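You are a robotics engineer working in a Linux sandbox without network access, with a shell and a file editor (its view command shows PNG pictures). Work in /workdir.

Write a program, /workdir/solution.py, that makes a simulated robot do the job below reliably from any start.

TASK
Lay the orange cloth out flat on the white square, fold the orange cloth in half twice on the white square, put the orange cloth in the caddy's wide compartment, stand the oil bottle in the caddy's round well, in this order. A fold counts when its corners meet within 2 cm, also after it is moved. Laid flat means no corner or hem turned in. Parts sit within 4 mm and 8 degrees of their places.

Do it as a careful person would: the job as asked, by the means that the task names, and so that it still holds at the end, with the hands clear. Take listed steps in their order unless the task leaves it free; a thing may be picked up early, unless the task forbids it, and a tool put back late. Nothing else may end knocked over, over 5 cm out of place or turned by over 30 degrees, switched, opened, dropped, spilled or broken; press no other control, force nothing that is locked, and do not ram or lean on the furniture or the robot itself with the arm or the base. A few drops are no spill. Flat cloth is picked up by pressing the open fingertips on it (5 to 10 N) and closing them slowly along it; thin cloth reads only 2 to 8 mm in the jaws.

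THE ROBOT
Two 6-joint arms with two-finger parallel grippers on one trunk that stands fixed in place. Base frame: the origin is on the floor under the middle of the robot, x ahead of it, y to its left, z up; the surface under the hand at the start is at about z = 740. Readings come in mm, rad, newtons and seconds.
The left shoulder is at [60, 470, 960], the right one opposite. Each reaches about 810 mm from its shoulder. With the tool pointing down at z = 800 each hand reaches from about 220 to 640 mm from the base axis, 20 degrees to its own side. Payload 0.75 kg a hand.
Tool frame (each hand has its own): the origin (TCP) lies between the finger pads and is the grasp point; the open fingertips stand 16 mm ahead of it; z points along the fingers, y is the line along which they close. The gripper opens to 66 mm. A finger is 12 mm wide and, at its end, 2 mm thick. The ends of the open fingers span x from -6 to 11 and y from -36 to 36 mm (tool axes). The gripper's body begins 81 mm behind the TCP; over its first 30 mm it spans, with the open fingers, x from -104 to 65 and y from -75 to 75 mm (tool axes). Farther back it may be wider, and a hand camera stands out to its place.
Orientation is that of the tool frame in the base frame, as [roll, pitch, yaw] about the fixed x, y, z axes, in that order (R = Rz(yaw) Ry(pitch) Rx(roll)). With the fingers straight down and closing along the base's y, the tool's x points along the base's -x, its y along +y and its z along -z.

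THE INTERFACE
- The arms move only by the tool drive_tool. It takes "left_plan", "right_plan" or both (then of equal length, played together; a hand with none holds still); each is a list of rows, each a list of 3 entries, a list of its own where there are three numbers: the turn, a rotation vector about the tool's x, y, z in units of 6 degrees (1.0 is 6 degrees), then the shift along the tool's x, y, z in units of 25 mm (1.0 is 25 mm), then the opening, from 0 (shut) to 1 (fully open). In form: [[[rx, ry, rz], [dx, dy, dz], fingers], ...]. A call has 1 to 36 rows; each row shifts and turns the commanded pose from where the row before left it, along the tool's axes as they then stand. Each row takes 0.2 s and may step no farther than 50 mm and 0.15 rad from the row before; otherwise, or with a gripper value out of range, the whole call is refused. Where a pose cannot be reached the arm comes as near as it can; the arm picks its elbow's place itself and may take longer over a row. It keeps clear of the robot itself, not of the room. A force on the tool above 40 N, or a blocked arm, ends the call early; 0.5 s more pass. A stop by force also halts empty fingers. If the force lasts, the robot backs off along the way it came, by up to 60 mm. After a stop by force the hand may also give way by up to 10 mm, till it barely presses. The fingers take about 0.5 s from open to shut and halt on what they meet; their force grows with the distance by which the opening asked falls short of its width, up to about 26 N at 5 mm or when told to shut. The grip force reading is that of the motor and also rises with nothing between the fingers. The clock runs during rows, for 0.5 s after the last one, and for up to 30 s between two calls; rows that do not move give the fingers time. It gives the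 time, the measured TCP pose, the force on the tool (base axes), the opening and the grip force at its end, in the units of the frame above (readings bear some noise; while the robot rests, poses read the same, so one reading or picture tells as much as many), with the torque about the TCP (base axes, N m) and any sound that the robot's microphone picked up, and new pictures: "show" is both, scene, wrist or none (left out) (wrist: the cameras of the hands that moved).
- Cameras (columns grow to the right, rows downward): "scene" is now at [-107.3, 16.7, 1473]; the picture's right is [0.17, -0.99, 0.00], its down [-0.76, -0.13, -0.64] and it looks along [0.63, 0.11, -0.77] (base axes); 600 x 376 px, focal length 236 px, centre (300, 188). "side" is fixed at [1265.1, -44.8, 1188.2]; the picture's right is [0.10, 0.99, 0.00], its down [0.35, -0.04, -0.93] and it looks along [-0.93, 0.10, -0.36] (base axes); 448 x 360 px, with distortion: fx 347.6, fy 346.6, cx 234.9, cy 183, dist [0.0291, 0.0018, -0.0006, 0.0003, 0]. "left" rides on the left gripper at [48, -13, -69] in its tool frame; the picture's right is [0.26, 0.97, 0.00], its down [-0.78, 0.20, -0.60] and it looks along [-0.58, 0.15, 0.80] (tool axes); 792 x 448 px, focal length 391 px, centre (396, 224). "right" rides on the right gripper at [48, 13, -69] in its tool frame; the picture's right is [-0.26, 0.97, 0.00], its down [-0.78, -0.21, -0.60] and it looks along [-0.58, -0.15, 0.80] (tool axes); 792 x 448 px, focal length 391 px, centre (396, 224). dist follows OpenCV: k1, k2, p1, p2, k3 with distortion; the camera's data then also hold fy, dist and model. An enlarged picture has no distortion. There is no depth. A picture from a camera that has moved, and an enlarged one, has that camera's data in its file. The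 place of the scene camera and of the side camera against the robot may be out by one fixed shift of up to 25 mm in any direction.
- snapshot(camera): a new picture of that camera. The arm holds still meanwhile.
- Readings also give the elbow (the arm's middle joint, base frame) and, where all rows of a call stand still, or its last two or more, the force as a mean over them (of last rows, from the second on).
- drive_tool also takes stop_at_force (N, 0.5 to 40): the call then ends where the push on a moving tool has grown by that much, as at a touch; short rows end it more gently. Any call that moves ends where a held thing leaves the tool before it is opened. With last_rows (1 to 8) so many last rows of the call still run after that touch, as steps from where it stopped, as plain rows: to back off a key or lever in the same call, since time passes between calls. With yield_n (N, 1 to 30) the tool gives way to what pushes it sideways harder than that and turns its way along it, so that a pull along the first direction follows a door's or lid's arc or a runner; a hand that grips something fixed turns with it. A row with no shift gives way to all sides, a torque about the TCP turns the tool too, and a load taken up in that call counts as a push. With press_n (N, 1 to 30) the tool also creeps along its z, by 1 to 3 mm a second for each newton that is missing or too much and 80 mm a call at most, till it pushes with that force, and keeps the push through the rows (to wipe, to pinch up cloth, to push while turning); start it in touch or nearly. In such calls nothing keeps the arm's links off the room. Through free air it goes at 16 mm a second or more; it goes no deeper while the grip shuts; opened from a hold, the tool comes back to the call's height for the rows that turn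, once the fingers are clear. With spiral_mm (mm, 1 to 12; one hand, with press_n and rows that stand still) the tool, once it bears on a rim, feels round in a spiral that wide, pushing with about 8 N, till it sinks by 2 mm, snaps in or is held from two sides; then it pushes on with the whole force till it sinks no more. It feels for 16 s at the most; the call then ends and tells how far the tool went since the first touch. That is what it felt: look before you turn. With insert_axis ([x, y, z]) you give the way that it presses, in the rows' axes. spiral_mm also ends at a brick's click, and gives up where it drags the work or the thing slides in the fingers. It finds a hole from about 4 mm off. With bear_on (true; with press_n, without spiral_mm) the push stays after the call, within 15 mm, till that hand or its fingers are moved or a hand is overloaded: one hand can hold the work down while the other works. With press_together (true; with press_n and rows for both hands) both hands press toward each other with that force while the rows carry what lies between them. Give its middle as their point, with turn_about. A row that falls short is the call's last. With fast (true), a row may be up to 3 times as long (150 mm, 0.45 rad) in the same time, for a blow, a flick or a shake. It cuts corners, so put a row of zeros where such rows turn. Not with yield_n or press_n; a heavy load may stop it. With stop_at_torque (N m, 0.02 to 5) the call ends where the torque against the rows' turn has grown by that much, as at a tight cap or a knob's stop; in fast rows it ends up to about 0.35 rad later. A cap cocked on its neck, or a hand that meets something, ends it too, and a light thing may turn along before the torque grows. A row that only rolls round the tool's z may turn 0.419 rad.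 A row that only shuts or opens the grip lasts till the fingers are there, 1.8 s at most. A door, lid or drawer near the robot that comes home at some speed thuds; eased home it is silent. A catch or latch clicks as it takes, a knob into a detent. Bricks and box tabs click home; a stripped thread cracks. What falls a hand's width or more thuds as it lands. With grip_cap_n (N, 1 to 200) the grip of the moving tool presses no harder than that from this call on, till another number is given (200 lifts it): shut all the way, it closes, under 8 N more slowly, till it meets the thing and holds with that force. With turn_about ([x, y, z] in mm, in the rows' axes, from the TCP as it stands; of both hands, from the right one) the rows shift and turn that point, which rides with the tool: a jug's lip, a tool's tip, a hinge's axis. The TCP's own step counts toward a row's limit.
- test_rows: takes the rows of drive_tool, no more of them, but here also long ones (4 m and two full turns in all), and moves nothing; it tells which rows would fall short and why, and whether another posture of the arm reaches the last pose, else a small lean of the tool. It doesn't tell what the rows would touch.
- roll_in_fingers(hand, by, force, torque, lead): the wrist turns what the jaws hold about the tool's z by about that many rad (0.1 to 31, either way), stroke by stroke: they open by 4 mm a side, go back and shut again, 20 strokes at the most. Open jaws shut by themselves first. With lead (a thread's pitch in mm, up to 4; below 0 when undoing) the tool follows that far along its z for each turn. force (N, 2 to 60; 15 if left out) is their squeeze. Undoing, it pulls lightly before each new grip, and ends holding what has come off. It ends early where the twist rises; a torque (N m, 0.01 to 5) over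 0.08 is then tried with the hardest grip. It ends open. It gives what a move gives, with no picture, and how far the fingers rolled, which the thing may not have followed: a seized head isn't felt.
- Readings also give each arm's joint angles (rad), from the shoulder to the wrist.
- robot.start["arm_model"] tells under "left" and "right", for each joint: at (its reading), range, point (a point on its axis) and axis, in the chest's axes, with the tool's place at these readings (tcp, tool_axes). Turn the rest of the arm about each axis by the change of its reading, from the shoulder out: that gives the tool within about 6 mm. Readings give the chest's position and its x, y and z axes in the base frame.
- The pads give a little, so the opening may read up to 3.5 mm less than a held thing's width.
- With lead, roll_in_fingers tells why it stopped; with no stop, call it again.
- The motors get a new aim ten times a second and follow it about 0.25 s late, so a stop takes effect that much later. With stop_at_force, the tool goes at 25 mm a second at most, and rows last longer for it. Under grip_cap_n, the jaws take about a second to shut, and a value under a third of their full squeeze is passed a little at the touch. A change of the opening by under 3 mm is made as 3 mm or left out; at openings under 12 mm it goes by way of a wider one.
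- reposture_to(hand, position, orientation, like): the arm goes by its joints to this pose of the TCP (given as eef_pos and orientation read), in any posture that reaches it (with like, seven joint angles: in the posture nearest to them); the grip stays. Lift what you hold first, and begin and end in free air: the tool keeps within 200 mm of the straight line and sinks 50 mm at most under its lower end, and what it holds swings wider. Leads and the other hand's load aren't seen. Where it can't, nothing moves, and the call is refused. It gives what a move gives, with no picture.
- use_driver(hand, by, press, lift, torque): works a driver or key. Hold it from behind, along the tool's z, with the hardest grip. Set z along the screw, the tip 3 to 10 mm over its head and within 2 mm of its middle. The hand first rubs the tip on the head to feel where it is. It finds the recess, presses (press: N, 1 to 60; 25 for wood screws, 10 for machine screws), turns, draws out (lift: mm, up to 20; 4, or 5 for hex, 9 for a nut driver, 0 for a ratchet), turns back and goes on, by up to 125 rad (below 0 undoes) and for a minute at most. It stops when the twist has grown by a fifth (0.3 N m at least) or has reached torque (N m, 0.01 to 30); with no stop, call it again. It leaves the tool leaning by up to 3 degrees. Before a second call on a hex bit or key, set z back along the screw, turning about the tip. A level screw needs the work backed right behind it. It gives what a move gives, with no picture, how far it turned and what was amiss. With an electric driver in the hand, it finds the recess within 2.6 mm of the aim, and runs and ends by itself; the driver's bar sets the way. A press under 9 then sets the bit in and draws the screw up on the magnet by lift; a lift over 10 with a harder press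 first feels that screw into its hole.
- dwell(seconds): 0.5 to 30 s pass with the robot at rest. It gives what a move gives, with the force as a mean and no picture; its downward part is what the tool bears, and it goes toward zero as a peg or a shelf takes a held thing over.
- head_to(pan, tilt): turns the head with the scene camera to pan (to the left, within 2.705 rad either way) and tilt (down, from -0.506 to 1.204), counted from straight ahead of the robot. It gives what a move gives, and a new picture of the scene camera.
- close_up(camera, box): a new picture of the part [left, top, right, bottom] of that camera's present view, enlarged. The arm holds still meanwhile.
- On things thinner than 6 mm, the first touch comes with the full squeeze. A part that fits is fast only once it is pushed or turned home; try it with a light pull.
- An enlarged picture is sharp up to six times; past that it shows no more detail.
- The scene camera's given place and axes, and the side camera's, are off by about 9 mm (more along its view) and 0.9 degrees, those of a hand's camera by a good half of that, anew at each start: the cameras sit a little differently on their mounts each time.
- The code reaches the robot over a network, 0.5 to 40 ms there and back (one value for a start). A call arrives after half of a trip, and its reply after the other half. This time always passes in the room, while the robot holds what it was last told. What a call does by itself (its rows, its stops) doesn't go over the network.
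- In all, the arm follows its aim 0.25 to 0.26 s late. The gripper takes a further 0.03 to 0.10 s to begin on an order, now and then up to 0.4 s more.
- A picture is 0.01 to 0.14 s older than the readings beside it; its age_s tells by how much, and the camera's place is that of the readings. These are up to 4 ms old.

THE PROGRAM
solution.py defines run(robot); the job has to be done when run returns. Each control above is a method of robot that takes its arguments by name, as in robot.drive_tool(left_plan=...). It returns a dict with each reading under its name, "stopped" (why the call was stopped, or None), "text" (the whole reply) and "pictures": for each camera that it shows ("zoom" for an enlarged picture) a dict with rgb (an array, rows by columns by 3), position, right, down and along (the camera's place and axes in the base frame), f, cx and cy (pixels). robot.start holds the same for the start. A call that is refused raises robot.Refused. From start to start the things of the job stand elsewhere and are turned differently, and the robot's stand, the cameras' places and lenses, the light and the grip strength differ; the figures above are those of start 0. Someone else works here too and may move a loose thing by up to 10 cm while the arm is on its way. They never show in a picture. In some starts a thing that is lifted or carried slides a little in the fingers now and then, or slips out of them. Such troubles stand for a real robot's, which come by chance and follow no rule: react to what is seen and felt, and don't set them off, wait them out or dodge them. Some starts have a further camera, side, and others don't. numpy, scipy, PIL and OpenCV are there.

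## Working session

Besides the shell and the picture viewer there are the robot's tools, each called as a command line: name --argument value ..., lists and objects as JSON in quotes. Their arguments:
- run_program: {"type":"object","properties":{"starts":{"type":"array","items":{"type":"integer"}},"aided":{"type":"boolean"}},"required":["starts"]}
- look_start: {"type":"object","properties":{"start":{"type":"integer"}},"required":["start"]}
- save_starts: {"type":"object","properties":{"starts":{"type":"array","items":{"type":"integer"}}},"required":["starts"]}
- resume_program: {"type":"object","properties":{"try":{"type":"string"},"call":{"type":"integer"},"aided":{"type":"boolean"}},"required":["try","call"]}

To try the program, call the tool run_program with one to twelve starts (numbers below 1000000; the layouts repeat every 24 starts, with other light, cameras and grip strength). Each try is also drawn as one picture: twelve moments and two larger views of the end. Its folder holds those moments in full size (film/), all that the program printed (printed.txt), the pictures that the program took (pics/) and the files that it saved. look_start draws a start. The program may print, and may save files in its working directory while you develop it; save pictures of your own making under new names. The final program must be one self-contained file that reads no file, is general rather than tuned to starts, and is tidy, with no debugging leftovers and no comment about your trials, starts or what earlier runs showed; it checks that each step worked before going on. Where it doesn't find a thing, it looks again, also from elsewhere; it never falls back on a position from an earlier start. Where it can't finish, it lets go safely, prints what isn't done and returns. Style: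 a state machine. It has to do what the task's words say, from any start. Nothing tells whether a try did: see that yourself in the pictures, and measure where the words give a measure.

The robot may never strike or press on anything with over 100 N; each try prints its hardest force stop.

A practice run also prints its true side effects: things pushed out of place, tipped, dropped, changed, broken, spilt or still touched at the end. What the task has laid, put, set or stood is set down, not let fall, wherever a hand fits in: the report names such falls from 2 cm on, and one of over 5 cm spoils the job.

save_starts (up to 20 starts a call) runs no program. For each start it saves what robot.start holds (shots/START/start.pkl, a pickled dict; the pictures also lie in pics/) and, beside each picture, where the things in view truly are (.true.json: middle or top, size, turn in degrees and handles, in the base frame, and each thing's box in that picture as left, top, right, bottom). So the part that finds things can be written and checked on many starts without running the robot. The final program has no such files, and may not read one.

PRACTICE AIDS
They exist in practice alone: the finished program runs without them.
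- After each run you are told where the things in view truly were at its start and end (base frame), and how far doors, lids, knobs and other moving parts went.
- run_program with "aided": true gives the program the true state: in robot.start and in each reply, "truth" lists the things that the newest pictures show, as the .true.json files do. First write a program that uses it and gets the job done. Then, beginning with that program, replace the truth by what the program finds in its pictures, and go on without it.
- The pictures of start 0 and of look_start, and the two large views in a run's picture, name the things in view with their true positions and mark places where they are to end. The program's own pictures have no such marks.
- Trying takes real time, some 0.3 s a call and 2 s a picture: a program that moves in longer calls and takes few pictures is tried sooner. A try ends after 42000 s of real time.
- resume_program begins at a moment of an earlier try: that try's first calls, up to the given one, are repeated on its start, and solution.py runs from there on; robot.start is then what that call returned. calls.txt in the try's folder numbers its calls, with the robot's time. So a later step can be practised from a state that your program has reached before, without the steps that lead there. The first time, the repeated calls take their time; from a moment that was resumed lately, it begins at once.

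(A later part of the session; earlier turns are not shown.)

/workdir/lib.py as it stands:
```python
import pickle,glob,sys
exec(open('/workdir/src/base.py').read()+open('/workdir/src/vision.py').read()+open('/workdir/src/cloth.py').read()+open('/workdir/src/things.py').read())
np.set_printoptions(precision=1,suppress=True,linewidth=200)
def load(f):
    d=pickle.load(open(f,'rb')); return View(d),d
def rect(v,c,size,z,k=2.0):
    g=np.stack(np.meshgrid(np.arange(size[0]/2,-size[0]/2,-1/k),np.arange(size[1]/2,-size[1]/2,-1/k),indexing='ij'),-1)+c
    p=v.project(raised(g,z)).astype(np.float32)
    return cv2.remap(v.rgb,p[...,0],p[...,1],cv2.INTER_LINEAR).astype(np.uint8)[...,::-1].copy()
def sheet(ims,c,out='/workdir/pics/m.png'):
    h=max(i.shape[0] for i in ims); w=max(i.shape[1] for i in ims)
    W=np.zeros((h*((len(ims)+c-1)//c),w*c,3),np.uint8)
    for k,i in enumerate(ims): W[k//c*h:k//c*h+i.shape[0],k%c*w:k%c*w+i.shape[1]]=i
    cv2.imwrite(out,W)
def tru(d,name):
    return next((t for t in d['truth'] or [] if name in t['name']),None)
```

```bash
cd /workdir && cat src/vision.py src/cloth.py src/things.py
```

```text
# ---------------------------------------------------------------- pictures

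class View:
    """A picture with the place and axes of its camera."""

    def __init__(self, picture):
        self.rgb = np.asarray(picture["rgb"], np.float32)
        self.position = np.array(picture["position"], float)
        u, _, vt = np.linalg.svd(np.column_stack([picture[k] for k in ("right", "down", "along")]))
        self.axes = u @ vt
        self.f = float(picture["f"])
        self.centre = np.array([picture["cx"], picture["cy"]], float) - 0.5
        self.size = np.array(self.rgb.shape[1::-1])

    def placed(self, position, axes):
        other = copy.copy(self)
        other.position, other.axes = position, axes
        return other

    def project(self, points):
        local = (np.asarray(points, float) - self.position) @ self.axes
        return self.centre + self.f * local[..., :2] / np.maximum(local[..., 2:], 1.0)

    def rays(self, pixels):
        flat = (np.asarray(pixels, float) - self.centre) / self.f
        return np.concatenate([flat, np.ones_like(flat[..., :1])], -1) @ self.axes.T

    def on_plane(self, pixels, z):
        rays = self.rays(pixels)
        return self.position[:2] + rays[..., :2] * (z - self.position[2]) / np.minimum(rays[..., 2:], -1e-3)

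    def inside(self, pixels, margin=0):
        return np.all((pixels >= margin) & (pixels <= self.size - 1 - margin), -1)

    def clear_of_stand(self, pixels):
        return self.on_plane(pixels, STAND_TOP)[..., 0] > STAND_FRONT

    def region(self, corners):
        """The pixels that a flat convex outline covers."""
        corners = np.asarray(corners, float)
        rim = np.concatenate([np.linspace(a, b, 20) for a, b in zip(corners, np.roll(corners, -1, 0))])
        rim = rim[(rim - self.position) @ self.axes[:, 2] > 20]
        mask = np.zeros(self.rgb.shape[:2], np.uint8)
        if len(rim) > 2:
            cv2.fillConvexPoly(mask, cv2.convexHull(np.round(self.project(rim)).astype(np.int32)), 1)
        return mask > 0


def sample(image, pixels):
    pixels = np.asarray(pixels, float)
    return ndimage.map_coordinates(image, [pixels[..., 1], pixels[..., 0]], order=1, mode="nearest")


def warmth(rgb):
    return (rgb[..., 0] - rgb[..., 2]) / (rgb[..., 0] + rgb[..., 2] + 6.0)


def square_rim(view, middle, slack=90.0, z=TABLE):
    """Pixels on the border between the white square and the wood."""
    rgb = cv2.GaussianBlur(view.rgb, (0, 0), 1.0)
    warm, blue = warmth(rgb), rgb[..., 2]
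    core = view.region(raised(rectangle(middle, SQUARE - 120), z))
    if core.sum() < 200:
        return np.zeros((0, 2))
    level = np.percentile(blue[core], 85)
    white = np.median(warm[core & (blue > 0.8 * level)])
    around = view.region(raised(rectangle(middle, SQUARE + 250), z)) & (warm > white + 0.05) & (blue > 0.3 * level)
    if around.sum() < 200:
        return np.zeros((0, 2))
    wood = np.median(warm[around])
    pale = (warm < (white + wood) / 2) & (blue > 0.45 * level)
    labels, count = ndimage.label(cv2.morphologyEx(pale.astype(np.uint8), cv2.MORPH_OPEN, np.ones((5, 5))))
    mask = labels == 1 + np.argmax(np.bincount(labels[core], minlength=count + 2)[1:])
    outlines, _ = cv2.findContours(mask.astype(np.uint8), cv2.RETR_EXTERNAL, cv2.CHAIN_APPROX_NONE)
    if not outlines:
        return np.zeros((0, 2))
    pixels = max(outlines, key=len)[::4, 0].astype(float)
    near_rim = np.abs(np.abs(view.on_plane(pixels, z) - middle[:2]).max(1) - SQUARE / 2) < slack
    pixels = pixels[view.inside(pixels, 8) & near_rim & view.clear_of_stand(pixels)]
    soft = cv2.GaussianBlur(mask.astype(np.float32), (0, 0), 3.0)
    outward = -np.stack([sample(np.gradient(soft, axis=a), pixels) for a in (1, 0)], -1)
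    outward /= np.linalg.norm(outward, axis=1, keepdims=True) + 1e-9
    steps = np.linspace(-4, 4, 33)
    profile = sample(blue, pixels[:, None] + steps[:, None] * outward[:, None])
    share = (profile - profile[:, -1:]) / np.maximum(profile[:, :1] - profile[:, -1:], 1.0)
    edge = pixels + outward * (np.clip(share, 0, 1).mean(1, keepdims=True) - 0.5) * 8.25
    beyond = sample(warm, pixels + 6 * outward)
    good = (np.abs(beyond - wood) < 0.6 * (wood - white)) & (profile[:, -1] > 0.3 * profile[:, 0])
    return edge[good & (profile[:, -1] < 0.92 * profile[:, 0])]


def rim_misfit(view, pixels, middle, yaw, z=TABLE):
    """How many pixels each rim point lies off the nearest side of the square."""
    local = turned(view.on_plane(pixels, z) - middle[:2], -yaw)
    side = np.argmax(np.stack([-local[:, 1], local[:, 0], local[:, 1], -local[:, 0]]), 0)
    corners = raised(rectangle(middle, SQUARE, yaw), z) - view.position
    normals = np.cross(corners, np.roll(corners, -1, 0))
    normals /= np.linalg.norm((normals @ view.axes)[:, :2], axis=1, keepdims=True)
    return view.f * np.sum(view.rays(pixels) * normals[side], 1)


def rough_square(view):
    """The middle of the square from its far and side edges (the robot may hide the near one), or None."""
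    step = 5.0
    grid = np.stack(np.meshgrid(np.arange(150, 950, step), np.arange(-500, 500, step), indexing="ij"), -1)
    pixels = view.project(raised(grid, TABLE))
    blue = np.log(sample(view.rgb[..., 2], pixels) + 10)
    half, contrasts = SQUARE / 2 / step, []
    for size, outward in (((4, 56), (1, 0)), ((56, 4), (0, 1)), ((56, 4), (0, -1))):
        band = ndimage.uniform_filter(blue, size, mode="nearest")
        inner, outer = (ndimage.shift(band, -np.multiply(outward, half + d), order=0, mode="nearest") for d in (-3, 3))
        contrasts.append(np.minimum(inner - outer, 0.8))
    score = np.min(contrasts, 0) + 0.2 * np.mean(contrasts, 0)
    best = np.unravel_index(np.argmax(score), score.shape)
    return grid[best] if np.min(contrasts, 0)[best] > 0.06 else None


def finger_corners(views):
    """The pixels of the open fingertips' top corners, from what stays dark in all of a hand's pictures."""
    grey = np.max([view.rgb.mean(2) for view in views], 0)
    rows, columns = np.indices(grey.shape)
    corners = []
    for expected in views[0].project(FINGER_CORNERS):
        window = np.hypot(columns - expected[0], rows - expected[1]) < 85
        dark = window & (grey < 0.45 * np.percentile(grey[window], 80))
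        labels, count = ndimage.label(cv2.morphologyEx(dark.astype(np.uint8), cv2.MORPH_OPEN, np.ones((3, 3))))
        if not count:
            return None
        pixels = np.argwhere(labels == 1 + np.argmax(np.bincount(labels.ravel())[1:]))[:, ::-1]
        height = pixels @ unit((0.5 * np.sign(views[0].centre[0] - expected[0]), -1))
        corners.append(pixels[height > height.max() - 1.5].mean(0))
        if norm(corners[-1] - expected) > 75:
            return None
    return np.array(corners)


def robust_fit(misfit, spread, start=None, scales=(20.0, 3.0, 0.7)):
    """Least squares that shrugs off stray points; spread is how far each unknown is expected to stray."""
    x = np.zeros(len(spread)) if start is None else start
    for scale in scales:
        def residuals(x):
            off = misfit(x)
            return np.concatenate([np.sign(off) * scale * np.sqrt(np.log1p((off / scale) ** 2)), x / spread])
        x = optimize.least_squares(residuals, x, x_scale=spread, method="lm", max_nfev=25 * len(x), ftol=1e-4).x
    return x


class Eyes:
    """Takes pictures and gives them the true places of their cameras."""

    CAMERA_SPREAD = np.array([12.0, 12.0, 16.0, 0.015, 0.015, 0.015])
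    ARM_SPREAD = np.array([0.02, 0.008, 0.008, 0.06, 0.03, 0.05, 5.0, 5.0, 5.0, 0.01, 0.01, 0.01])

    def __init__(self, robot, arms):
        self.robot, self.arms = robot, arms
        self.whole = None
        self.mount = {hand: np.zeros(6) for hand in HANDS}

    def turn_head(self, pan, tilt):
        self.arms.last = self.robot.head_to(pan=pan, tilt=tilt)
        self.whole = View(self.arms.last["pictures"]["scene"])

    def scene(self, points):
        """A close-up of the scene camera that takes in these points."""
        pixels = self.whole.project(points)
        low = np.clip(np.floor(pixels.min(0)), 0, self.whole.size - 20)
        high = np.clip(np.ceil(pixels.max(0)), low + 20, self.whole.size)
        reply = self.robot.close_up(camera="scene", box=[int(v) for v in (*low, *high)])
        return View(reply["pictures"]["zoom"]).placed(self.whole.position, self.whole.axes)

    def raw_wrist(self, hand):
        """The hand's picture of the last call, with the camera's place in the tool frame and the read pose."""
        view = View(self.arms.last["pictures"][hand])
        tip, axes = self.arms.reading(hand)
        local = view.placed(axes.T @ (view.position - tip), axes.T @ view.axes)
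        return local, (tip, axes), joint_lines(hand, tip, axes)

    @staticmethod
    def mounted(local, mount):
        return local.placed(local.position + mount[:3], spin(mount[3:]) @ local.axes)

    def true_wrist(self, shot, errors):
        local, pose, lines = shot
        local = self.mounted(local, errors[6:])
        tip, axes = displaced(lines, errors[:6], *pose)
        return local.placed(tip + axes @ local.position, axes @ local.axes)

    def wrist(self, hand):
        return self.true_wrist(self.raw_wrist(hand), np.concatenate([self.arms.offsets[hand], self.mount[hand]]))

    def calibrate(self, middle, scene, shots):
        """Fits the square's place, the joints' offsets and the cameras' mounts to the square's rim.

        Gives the square's middle, or None if the pictures don't agree.
        """
        fingers = {hand: finger_corners([shot[0] for shot in shots[hand]]) for hand in HANDS}
        spread = np.concatenate([[100.0, 100.0, 0.1], self.CAMERA_SPREAD, self.ARM_SPREAD, self.ARM_SPREAD])

        def unpack(x):
            errors = dict(zip(HANDS, (x[9:21], x[21:33])))
            views = [scene.placed(scene.position + x[3:6], spin(x[6:9]) @ scene.axes)]
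            views += [self.true_wrist(shot, errors[hand]) for hand in HANDS for shot in shots[hand]]
            return middle + x[:2], x[2], errors, views

        def misfit(x):
            centre, yaw, errors, views = unpack(x)
            parts = [rim_misfit(view, rim, centre, yaw) * (2.0 if view is views[0] else 0.4)
                     for view, rim in zip(views, rims)]
            for hand in HANDS:
                if fingers[hand] is not None:
                    seen = self.mounted(shots[hand][0][0], errors[hand][6:]).project(FINGER_CORNERS)
                    parts.append(np.repeat((seen - fingers[hand]).ravel() * 0.15, 16))
            return np.concatenate(parts)

        x = np.zeros(len(spread))
        for slack, scales in ((90.0, (20.0, 3.0)), (25.0, (3.0, 0.7))):
            centre, _, _, views = unpack(x)
            rims = [square_rim(view, centre, slack) for view in views]
            x = robust_fit(misfit, spread, x, scales)
        centre, yaw, errors, views = unpack(x)
        fits = [len(rim) > 40 and np.median(np.abs(rim_misfit(view, rim, centre, yaw))) < 2.0
                for view, rim in zip(views, rims)]
        good = [sum(fits[1:1 + len(shots["left"])]), sum(fits[1 + len(shots["left"]):])]
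        if not fits[0] or min(good) < 3:
            return None
        self.whole = self.whole.placed(views[0].position, views[0].axes)
        for hand in HANDS:
            self.arms.offsets[hand], self.mount[hand] = errors[hand][:6], errors[hand][6:]
        return centre


# ---------------------------------------------------------------- the cloth's outline

def fitted_line(points):
    direction, point = cv2.fitLine(points.astype(np.float32), cv2.DIST_HUBER, 2, 0.01, 0.01).reshape(2, 2).astype(float)
    return point, direction


def crossing(first, second, least=0.5):
    """Where two lines (point, direction) cross, or None if they are nearly parallel."""
    (p, a), (q, b) = first, second
    return p + a * cross2(q - p, b) / cross2(a, b) if abs(cross2(a, b)) > least else None


class Outline:
    """The cloth's silhouette on the table, counter-clockwise in steps of 2 mm, with its tips."""

    STEP = 2.0

    def __init__(self, points):
        if np.sum(cross2(points, np.roll(points, -1, 0))) < 0:
            points = points[::-1]
        closed = np.vstack([points, points[:1]])
        run = np.concatenate([[0], np.cumsum(np.linalg.norm(np.diff(closed, axis=0), axis=1))])
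        marks = np.arange(0, run[-1], self.STEP)
        self.points = np.column_stack([np.interp(marks, run, closed[:, k]) for k in (0, 1)])
        self.contour = self.points.astype(np.float32)
        moments = cv2.moments(self.contour)
        self.area = moments["m00"]
        self.middle = np.array([moments["m10"], moments["m01"]]) / max(self.area, 1.0)
        self.tips = self.find_tips()

    def depth(self, point):
        """How far inside the outline a point lies."""
        return cv2.pointPolygonTest(self.contour, (float(point[0]), float(point[1])), True)

    def edge_from(self, index, way):
        """A point on the edge that leaves this place, the edge's direction and how far it runs straight."""
        ahead = self.points[(index + way * np.arange(min(170, len(self.points) // 2))) % len(self.points)]
        run = 10
        while run < len(ahead) - 1:
            chord = unit(ahead[run + 1] - ahead[2])
            if np.abs(cross2(ahead[2:run + 1] - ahead[2], chord)).max() > 2.5 + 0.02 * run:
                break
            run += 1
        part = ahead[3:int(np.clip(0.7 * run, 10, 25))]
        direction = np.linalg.svd(part - part.mean(0))[2][0]
        return part.mean(0), direction * np.sign(direction @ (part[-1] - part[0])), run * self.STEP

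    def find_tips(self):
        if len(self.points) < 60:
            return []
        before, after = self.points - np.roll(self.points, 8, 0), np.roll(self.points, -8, 0) - self.points
        bend = np.arctan2(cross2(before, after), np.sum(before * after, 1))
        bend = ndimage.gaussian_filter1d(bend, 1.0, mode="wrap")
        tips = []
        for index in np.flatnonzero((bend == ndimage.maximum_filter1d(bend, 13, mode="wrap")) & (bend > 0.4)):
            (p, a, run_a), (q, b, run_b) = self.edge_from(index, 1), self.edge_from(index, -1)
            angle = np.arctan2(cross2(a, b), a @ b) % (2 * np.pi)
            place = self.points[index]
            if 0.3 < angle < 2.6:
                meeting = p + a * cross2(q - p, b) / cross2(a, b)
                place = place + (meeting - place) * min(1.0, 4.0 / (norm(meeting - place) + 1e-9))
                tips.append(Tip(place, turned(a, angle / 2), angle, (run_a, run_b), norm(meeting - self.points[index])))
        return tips

    def corner_near(self, place):
        """Where the edges beside a corner would meet if nothing were turned in."""
        index = int(np.argmin(np.linalg.norm(self.points - place, axis=1)))
        corner = crossing(*(fitted_line(self.points[(index + way * np.arange(15, 45)) % len(self.points)]) for way in (1, -1)))
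        return corner if corner is not None and norm(corner - place) < 25 else place

    def cut_at(self, corner, inward):
        """How deep a corner is cut off: by the gap to where it should be, and by how blunt it is."""
        near = self.points[np.linalg.norm(self.points - corner, axis=1) < 90] - corner
        if len(near) < 5:
            return 90.0, 90.0
        along, across = near @ inward, cross2(inward, near)
        return along.min(), np.ptp(across[along < along.min() + 7]) / 2 - 6

    def farthest(self, scores):
        """The tip at the point with the highest score, or a blunt stand-in for one."""
        place = self.points[np.argmax(scores)]
        near = [tip for tip in self.tips if norm(tip.place - place) < 14]
        return max(near, key=lambda tip: tip.cornerness) if near else Tip(place, unit(self.middle - place))


class Sheet:
    """An outline taken as four-sided. Corners run near right, far right, far left, near left."""

    def __init__(self, outline):
        points = outline.points
        box = cv2.boxPoints(cv2.minAreaRect(outline.contour))
        yaw = wrapped(bearing(box[1] - box[0]), np.pi / 2)
        scores = [points @ heading(yaw + (k - 1.5) * np.pi / 2) for k in range(4)]
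        self.tips = [outline.farthest(score) for score in scores]
        ends = [int(np.argmax(score)) for score in scores]
        lines, self.waviness = [], []
        for first, last in zip(ends, ends[1:] + ends[:1]):
            side = np.roll(points, -first, 0)[:max((last - first) % len(points), 6)]
            side = side[len(side) // 6:-(len(side) // 6)]
            lines.append(fitted_line(side))
            self.waviness.append(float(np.abs(cross2(side - lines[-1][0], lines[-1][1])).max()))
        frame = [crossing(line, before) for line, before in zip(lines, lines[-1:] + lines[:-1])]
        frame = np.array([points[end] if corner is None else corner for corner, end in zip(frame, ends)])
        self.fill = outline.area / max(cv2.contourArea(frame.astype(np.float32)), 1.0)
        self.corners = np.array([outline.corner_near(corner) for corner in frame])
        edges = np.roll(self.corners, -1, 0) - self.corners
        self.sides = np.linalg.norm(edges, axis=1)
        self.inward = [unit(unit(ahead) - unit(behind)) for ahead, behind in zip(edges, np.roll(edges, 1, 0))]
        self.gaps, bluntness = np.array([outline.cut_at(*pair) for pair in zip(self.corners, self.inward)]).T
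        self.cuts = np.maximum(bluntness, self.gaps - 3.5)
        self.middle = self.corners.mean(0)
        self.yaw = bearing(edges[0] - edges[2] + turned(edges[1] - edges[3], -np.pi / 2))


class Tip:
    """A convex bend of the outline."""

    def __init__(self, place, inward, angle=2.4, runs=(0, 0), bluntness=10.0):
        self.place, self.inward, self.angle = place, inward, angle
        # Where a fold crosses a hem the outline is obtuse, so a sharper tip is likely one of the cloth's corners.
        self.cornerness = float(np.interp(np.degrees(angle), [20, 45, 80, 96, 110], [0.5, 0.75, 1.0, 1.0, 0.05])
                                * np.interp(min(runs), [20, 45], [0.6, 1.0])
                                * np.interp(bluntness * np.sin(angle / 2), [3, 10], [1.0, 0.5]))


def corner_odds(view, outline, tip):
    """The log odds that a tip of crumpled cloth is a corner: it is sharp, sticks out and lies too flat to cast a shadow.

    Tips on the far side are often just the crests of folds.
    """
    light = np.log(view.rgb[..., 0] + 6)
    beside = np.array([tip.place + run * turned(tip.inward, way * tip.angle / 2) + 3.5 * turned(tip.inward, way * (tip.angle + np.pi) / 2)
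                       for run in range(2, 26, 2) for way in (1, -1)])
    close, clear = (sample(light, view.project(raised(points, TABLE)))
                    for points in (beside, beside + 1.2 * (beside - tip.place - 10 * tip.inward)))
    shadow = np.clip(np.median(clear) - np.percentile(close, 20), 0.0, 0.6)
    prominence = norm(tip.place - outline.middle) / np.linalg.norm(outline.points - outline.middle, axis=1).max()
    return (1.75 * prominence + tip.inward @ [1.6, -1.0] - 5.7 * max(tip.angle - 1.66, 0.0)
            + 0.57 * outline.depth(tip.place) - 3.2 * shadow)


def orange_outline(view, square, z=TABLE + 1.5, left_limit=SQUARE / 2 + 28):
    """The largest orange patch on the table to the right of the caddy, or None."""
    rgb = cv2.GaussianBlur(view.rgb, (0, 0), 0.7)
    pixels = np.stack(np.indices(rgb.shape[:2])[::-1], -1)
    offset = view.on_plane(pixels, z) - square
    table = (offset[..., 0] > -TABLE_FRONT - 12) & (offset[..., 0] < 380) & (offset[..., 1] > -TABLE_RIGHT - 5) & (offset[..., 1] < left_limit)
    logs = np.log(rgb + 6)
    red, yellow, light = logs[..., 0] - logs[..., 1], logs[..., 0] - logs[..., 2], logs[..., 0]
    from_square = np.abs(offset).max(-1) - SQUARE / 2
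    bare = table & (from_square > 10) & view.clear_of_stand(pixels)
    if bare.sum() < 500:
        return None
    bare &= np.abs(yellow - np.percentile(yellow[bare], 35)) < 0.12
    red, yellow, light = (value - np.median(value[bare]) for value in (red, yellow, light))
    orange = np.maximum(red / 0.075, yellow / 0.26)
    core = table & (orange > 1.3) & (light > -0.3)
    if core.sum() < 100:
        return None
    shadow = np.interp(-light, [0.15, 0.5, 1.0], [0.0, 1.8, 4.0])
    level = np.median(orange[core])
    mask = table & (orange > np.where(from_square < -2, 0.12 * level - 0.3 + 0.5 * shadow, min(1.0, 0.38 * level) + shadow))
    mask = cv2.morphologyEx(mask.astype(np.uint8), cv2.MORPH_CLOSE, np.ones((3, 3)))
    labels, count = ndimage.label(cv2.morphologyEx(mask, cv2.MORPH_OPEN, np.ones((2, 2)), anchor=(0, 0)))
    if not count:
        return None
    patch = labels == 1 + np.argmax(np.bincount(labels[core], minlength=count + 1)[1:])
    patch = (ndimage.binary_dilation(patch, iterations=2) & (mask > 0)).astype(np.uint8)
    patch = cv2.morphologyEx(patch, cv2.MORPH_CLOSE, cv2.getStructuringElement(cv2.MORPH_ELLIPSE, (13, 13)))
    contour = max(cv2.findContours(patch, cv2.RETR_EXTERNAL, cv2.CHAIN_APPROX_NONE)[0], key=len)
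    points = view.on_plane(ndimage.gaussian_filter1d(contour[:, 0].astype(float), 1.0, axis=0, mode="wrap"), z)
    if len(points) < 60:
        return None
    outline = Outline(points)
    return outline if outline.area > 0.08 * CLOTH ** 2 else None


# ---------------------------------------------------------------- the caddy and the bottle

def arc(radius, z, middle, width, count=16):
    angles = middle + np.linspace(-width / 2, width / 2, count, endpoint=width < 6)
    return raised(radius * heading(angles).T, z)


def edge_contrast(view, image, edge, places, gap):
    """For each place, how much higher the image is inside each point of edge(gap) than outside it."""
    inner, outer = (sample(image, view.project(raised(places, 0.0)[..., None, :] + edge(d))) for d in (-gap, gap))
    return inner - outer


def best_place(score, around, reach):
    """The place within reach where score(places, gap) peaks, searched ever finer, and its score."""
    peak = 0.0
    for step, gap in ((2.5, 3.0), (0.7, 1.6), (0.2, 0.9)):
        marks = np.arange(-reach, reach + step / 2, step)
        places = around + np.stack(np.meshgrid(marks, marks), -1).reshape(-1, 2)
        scores = score(places, gap)
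        around, reach, peak = places[np.argmax(scores)], 2 * step, max(peak, scores.max())
    return around, peak


def find_well(view, around, reach):
    """The middle of the well's rim: a round hole, darker than the wood all round it."""
    rgb = cv2.GaussianBlur(view.rgb, (0, 0), 0.8)
    dark = -np.log(rgb[..., 1] + 10)

    def score(places, gap):
        contrast = edge_contrast(view, dark, lambda d: arc(WELL / 2 + d, CADDY_TOP, 0.0, 2 * np.pi, 24), places, gap)
        return np.clip(contrast, -0.5, 0.5).mean(1) if gap > 2 else np.clip(contrast, -0.5, 0.9).mean(1)

    place, peak = best_place(score, around, reach)
    return place if peak > 0.33 else None


def caddy_yaw(view, well):
    """The heading from the compartment to the well, from the compartment's rim."""
    light = np.log(cv2.GaussianBlur(view.rgb[..., 1], (0, 0), 0.8) + 10)
    along = np.linspace(-0.45, 0.45, 30)

    def contrast(yaw):
        total = 0.0
        for middle, outward in (((COMPARTMENT[0] / 2, 0), (1, 0)), ((0, COMPARTMENT[1] / 2), (0, 1)),
                                ((0, -COMPARTMENT[1] / 2), (0, -1))):
            edge = np.add(middle, along[:, None] * turned(outward, np.pi / 2) * COMPARTMENT) - [WELL_TO_COMPARTMENT, 0]
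            inner, outer = (sample(light, view.project(raised(well + turned(edge + d * np.array(outward), yaw), CADDY_TOP)))
                            for d in (-2.5, 2.5))
            total += np.clip(outer - inner, -0.3, 0.3).mean()
        return total

    yaws = np.arange(-0.8, 0.8, 0.01)
    return float(yaws[np.argmax(ndimage.uniform_filter1d([contrast(yaw) for yaw in yaws], 3))])


def find_bottle(view, around, reach, foot=TABLE, with_body=True):
    """Where the bottle stands, from the outlines of its grey cap and its brown body."""
    rgb = cv2.GaussianBlur(view.rgb, (0, 0), 0.8)
    colour = rgb[..., 0] - rgb[..., 2]
    grey = np.interp(colour / max(np.percentile(colour, 75), 10.0), [0.15, 0.6], [1.0, 0.0])
    brown = np.interp(warmth(rgb), [0.35, 0.6], [0.0, 1.0])
    away = bearing(around - view.position[:2])

    def cap(d):
        return np.vstack([arc(CAP / 2 + d, foot + BOTTLE_HEIGHT, away, np.pi),
                          arc(CAP / 2 + d, foot + BOTTLE_HEIGHT - CAP_HEIGHT, away + np.pi, np.pi)])

    def body(d):
        return np.vstack([arc(BOTTLE / 2 + d, foot + height, away, np.pi, 2) for height in (4, 10, 16, 22, 28, 80)])

    def score(places, gap):
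        fit = edge_contrast(view, grey, cap, places, gap).mean(1)
        return np.sqrt(np.maximum(fit, 0) * np.maximum(edge_contrast(view, brown, body, places, gap).mean(1), 0)) if with_body else fit

    place, peak = best_place(score, around, reach)
    return place if peak > 0.45 else None
```

```bash
cd /workdir; ls -d runs/* tries/* 2>/dev/null | head -3; ls; cat seq.sh fm.sh zs.sh ms.sh mk.sh
```

```text
runs/003_start0
runs/004_start0
runs/004_start2
__pycache__
an1.py
an10.py
an11.py
an12.py
an13.py
an14.py
an15.py
an16.py
an17.py
an2.py
an28.py
an29.py
an3.py
an30.py
an31.py
an32.py
an33.py
an34.py
an35.py
an36.py
an37.py
an38.py
an39.py
an4.py
an40.py
an41.py
an42.py
an5.py
an6.py
an7.py
an8.py
an9.py
build.sh
cm.py
fm.sh
fv.sh
lib.py
mk.sh
mont.py
ms.sh
old
pics
pz.py
runs
seq.sh
shots
sl.sh
solution.py
src
start0
sur
t1.py
t2.py
tips.pkl
v.sh
vz.py
zs.sh
#!/bin/sh
cd /workdir; for k in $(ls runs | grep ^$1 | sed "s/$1_start//" | sort -n); do echo -n "$k: "; grep '^##\|SPREAD\|^END\|STOP.*limit' runs/$1_start$k/log.txt | awk '/^##/{printf "%s@%d ", $2, $3} /SPREAD/{$1="";$2=""; gsub(/ /,""); printf "%s ", $0} /STOP/{printf "FORCE "} /^END/{printf "END"}' | sed 's/take_//g; s/find_square@[0-9]* //; s/survey@[0-9]* //g; s/_corners//g; s/lay_open@[0-9]*/LAY/g; s/tail@[0-9]*/t/g; s/check_//g'; echo; tail -n 2 runs/$1_start$k/printed.txt | cut -c1-200; done
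#!/bin/sh
# fm.sh RUN STARTS : last flat look, hang, half, quarter, stowed per start
cd /workdir; python3 - "$@" <<'P'
from lib import *
import os
ims=[]; W=int(os.environ.get('W',300)); r=sys.argv[1]
for k in sys.argv[2:]:
    fs=sorted(glob.glob(f'runs/{r}_start{k}/a*.jpg'),key=lambda f:int(os.path.basename(f)[1:].split('_')[0])); hs=[n for n,f in enumerate(fs) if 'check_half' in f]
    if not hs: continue
    h=hs[-1]; pick=[fs[h-2],fs[h-1],fs[h]]+[f for f in fs[h+1:] if '_z' in f or 'hang' in f or 'stowed' in f][:3]
    for n in range(6):
        if n<len(pick):
            f=pick[n]; i=cv2.imread(f); q=min(W/i.shape[1],.7*W/i.shape[0]); i=cv2.resize(i,None,fx=q,fy=q,interpolation=cv2.INTER_AREA); cv2.putText(i,f[14:-4],(2,12),0,.45,(255,0,0),1)
        else: i=np.zeros((10,10,3),np.uint8)
        ims.append(i)
sheet(ims,6)
P
#!/bin/sh
cd /workdir; python3 - "$@" <<'P'
from lib import *
import os
ims=[]; W=int(os.environ.get('W',450))
for r in sys.argv[1:]:
  for f in sorted(glob.glob(f'runs/{r}*/a*{os.environ.get("P","_z")}*.jpg')):
    i=cv2.imread(f); q=min(W/i.shape[1],.66*W/i.shape[0]); i=cv2.resize(i,None,fx=q,fy=q,interpolation=cv2.INTER_AREA); cv2.putText(i,f[5:8]+f[14:].replace('/',' ')[:-4],(2,12),0,.45,(255,0,0),1); ims.append(i)
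sheet(ims,min(len(ims),1800//W))
P
#!/bin/sh
# ms.sh RUN START... : one strip per start of the table looks
cd /workdir; r=$1; shift; python3 - $r "$@" <<'P'
import sys,glob,cv2,numpy as np,os
r=sys.argv[1]; ims=[]; C=int(os.environ.get('C',7)); w=1820//C; h=int(w*.66); pat=os.environ.get('P','free held end').split()
for k in sys.argv[2:]:
    fs=[f for f in sorted(glob.glob(f'runs/{r}_start{k}/[aw]*.jpg'),key=lambda f:os.path.basename(f)[1:]) if any('_'+p in os.path.basename(f) for p in pat)]
    for f in fs:
        i=cv2.imread(f); q=min(w/i.shape[1],h/i.shape[0]); i=cv2.resize(i,None,fx=q,fy=q,interpolation=cv2.INTER_AREA); t=np.zeros((h,w,3),np.uint8); t[:min(h,i.shape[0]),:min(w,i.shape[1])]=i[:h,:w]
        cv2.putText(t,k+':'+os.path.basename(f)[1:-4],(2,11),0,.42,(255,0,0),1); ims.append(t)
    while len(ims)%C and not os.environ.get('T'): ims.append(np.zeros((h,w,3),np.uint8))
while len(ims)%C: ims.append(np.zeros((h,w,3),np.uint8))
cv2.imwrite(os.environ.get('O','pics/m.png'),np.vstack([np.hstack(ims[i:i+C]) for i in range(0,len(ims),C)]))
P
#!/bin/sh
# mk.sh RUN_FOLDER src/rN.py : builds a resume program with that run's calibration
cd /workdir; echo "ST = $(grep -m1 STATE runs/$1/log.txt | cut -c7-)" > /tmp/st.py; shift; ./build.sh /tmp/st.py "$@"
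```

```bash
cd /workdir && cat runs/040_start27/printed.txt | cut -c1-200; ./fm.sh 033 24 25 26 27 28 32 37 39 44
```

```text
{'h': 35.0, 'lean': 0.7, 'over': 6.0, 'peel': 75.0, 'mode': 'fan', 'back': 17.0}
strip   Tl-Bl [5, -2, 0] Tr-Br [4, -2, 1] mid-mid [-4, 313, 0] max 315 base [ 476. -131.  741.]
c3      Tl-Bl [0, -11, -2] Tr-Br [4, -2, 1] mid-mid [67, 170, 0] max 188 base [ 476. -131.  741.]
c6      Tl-Bl [0, -3, -1] Tr-Br [3, -2, 1] mid-mid [46, 50, 0] max 68 base [ 476. -131.  741.]
held    Tl-Bl [0, -3, -2] Tr-Br [2, -3, 1] mid-mid [-2, -6, 4] max 9 base [ 475. -133.  741.]
free    Tl-Bl [0, -3, -2] Tr-Br [3, -3, 1] mid-mid [-2, -5, 4] max 8 base [ 472. -134.  741.]
```

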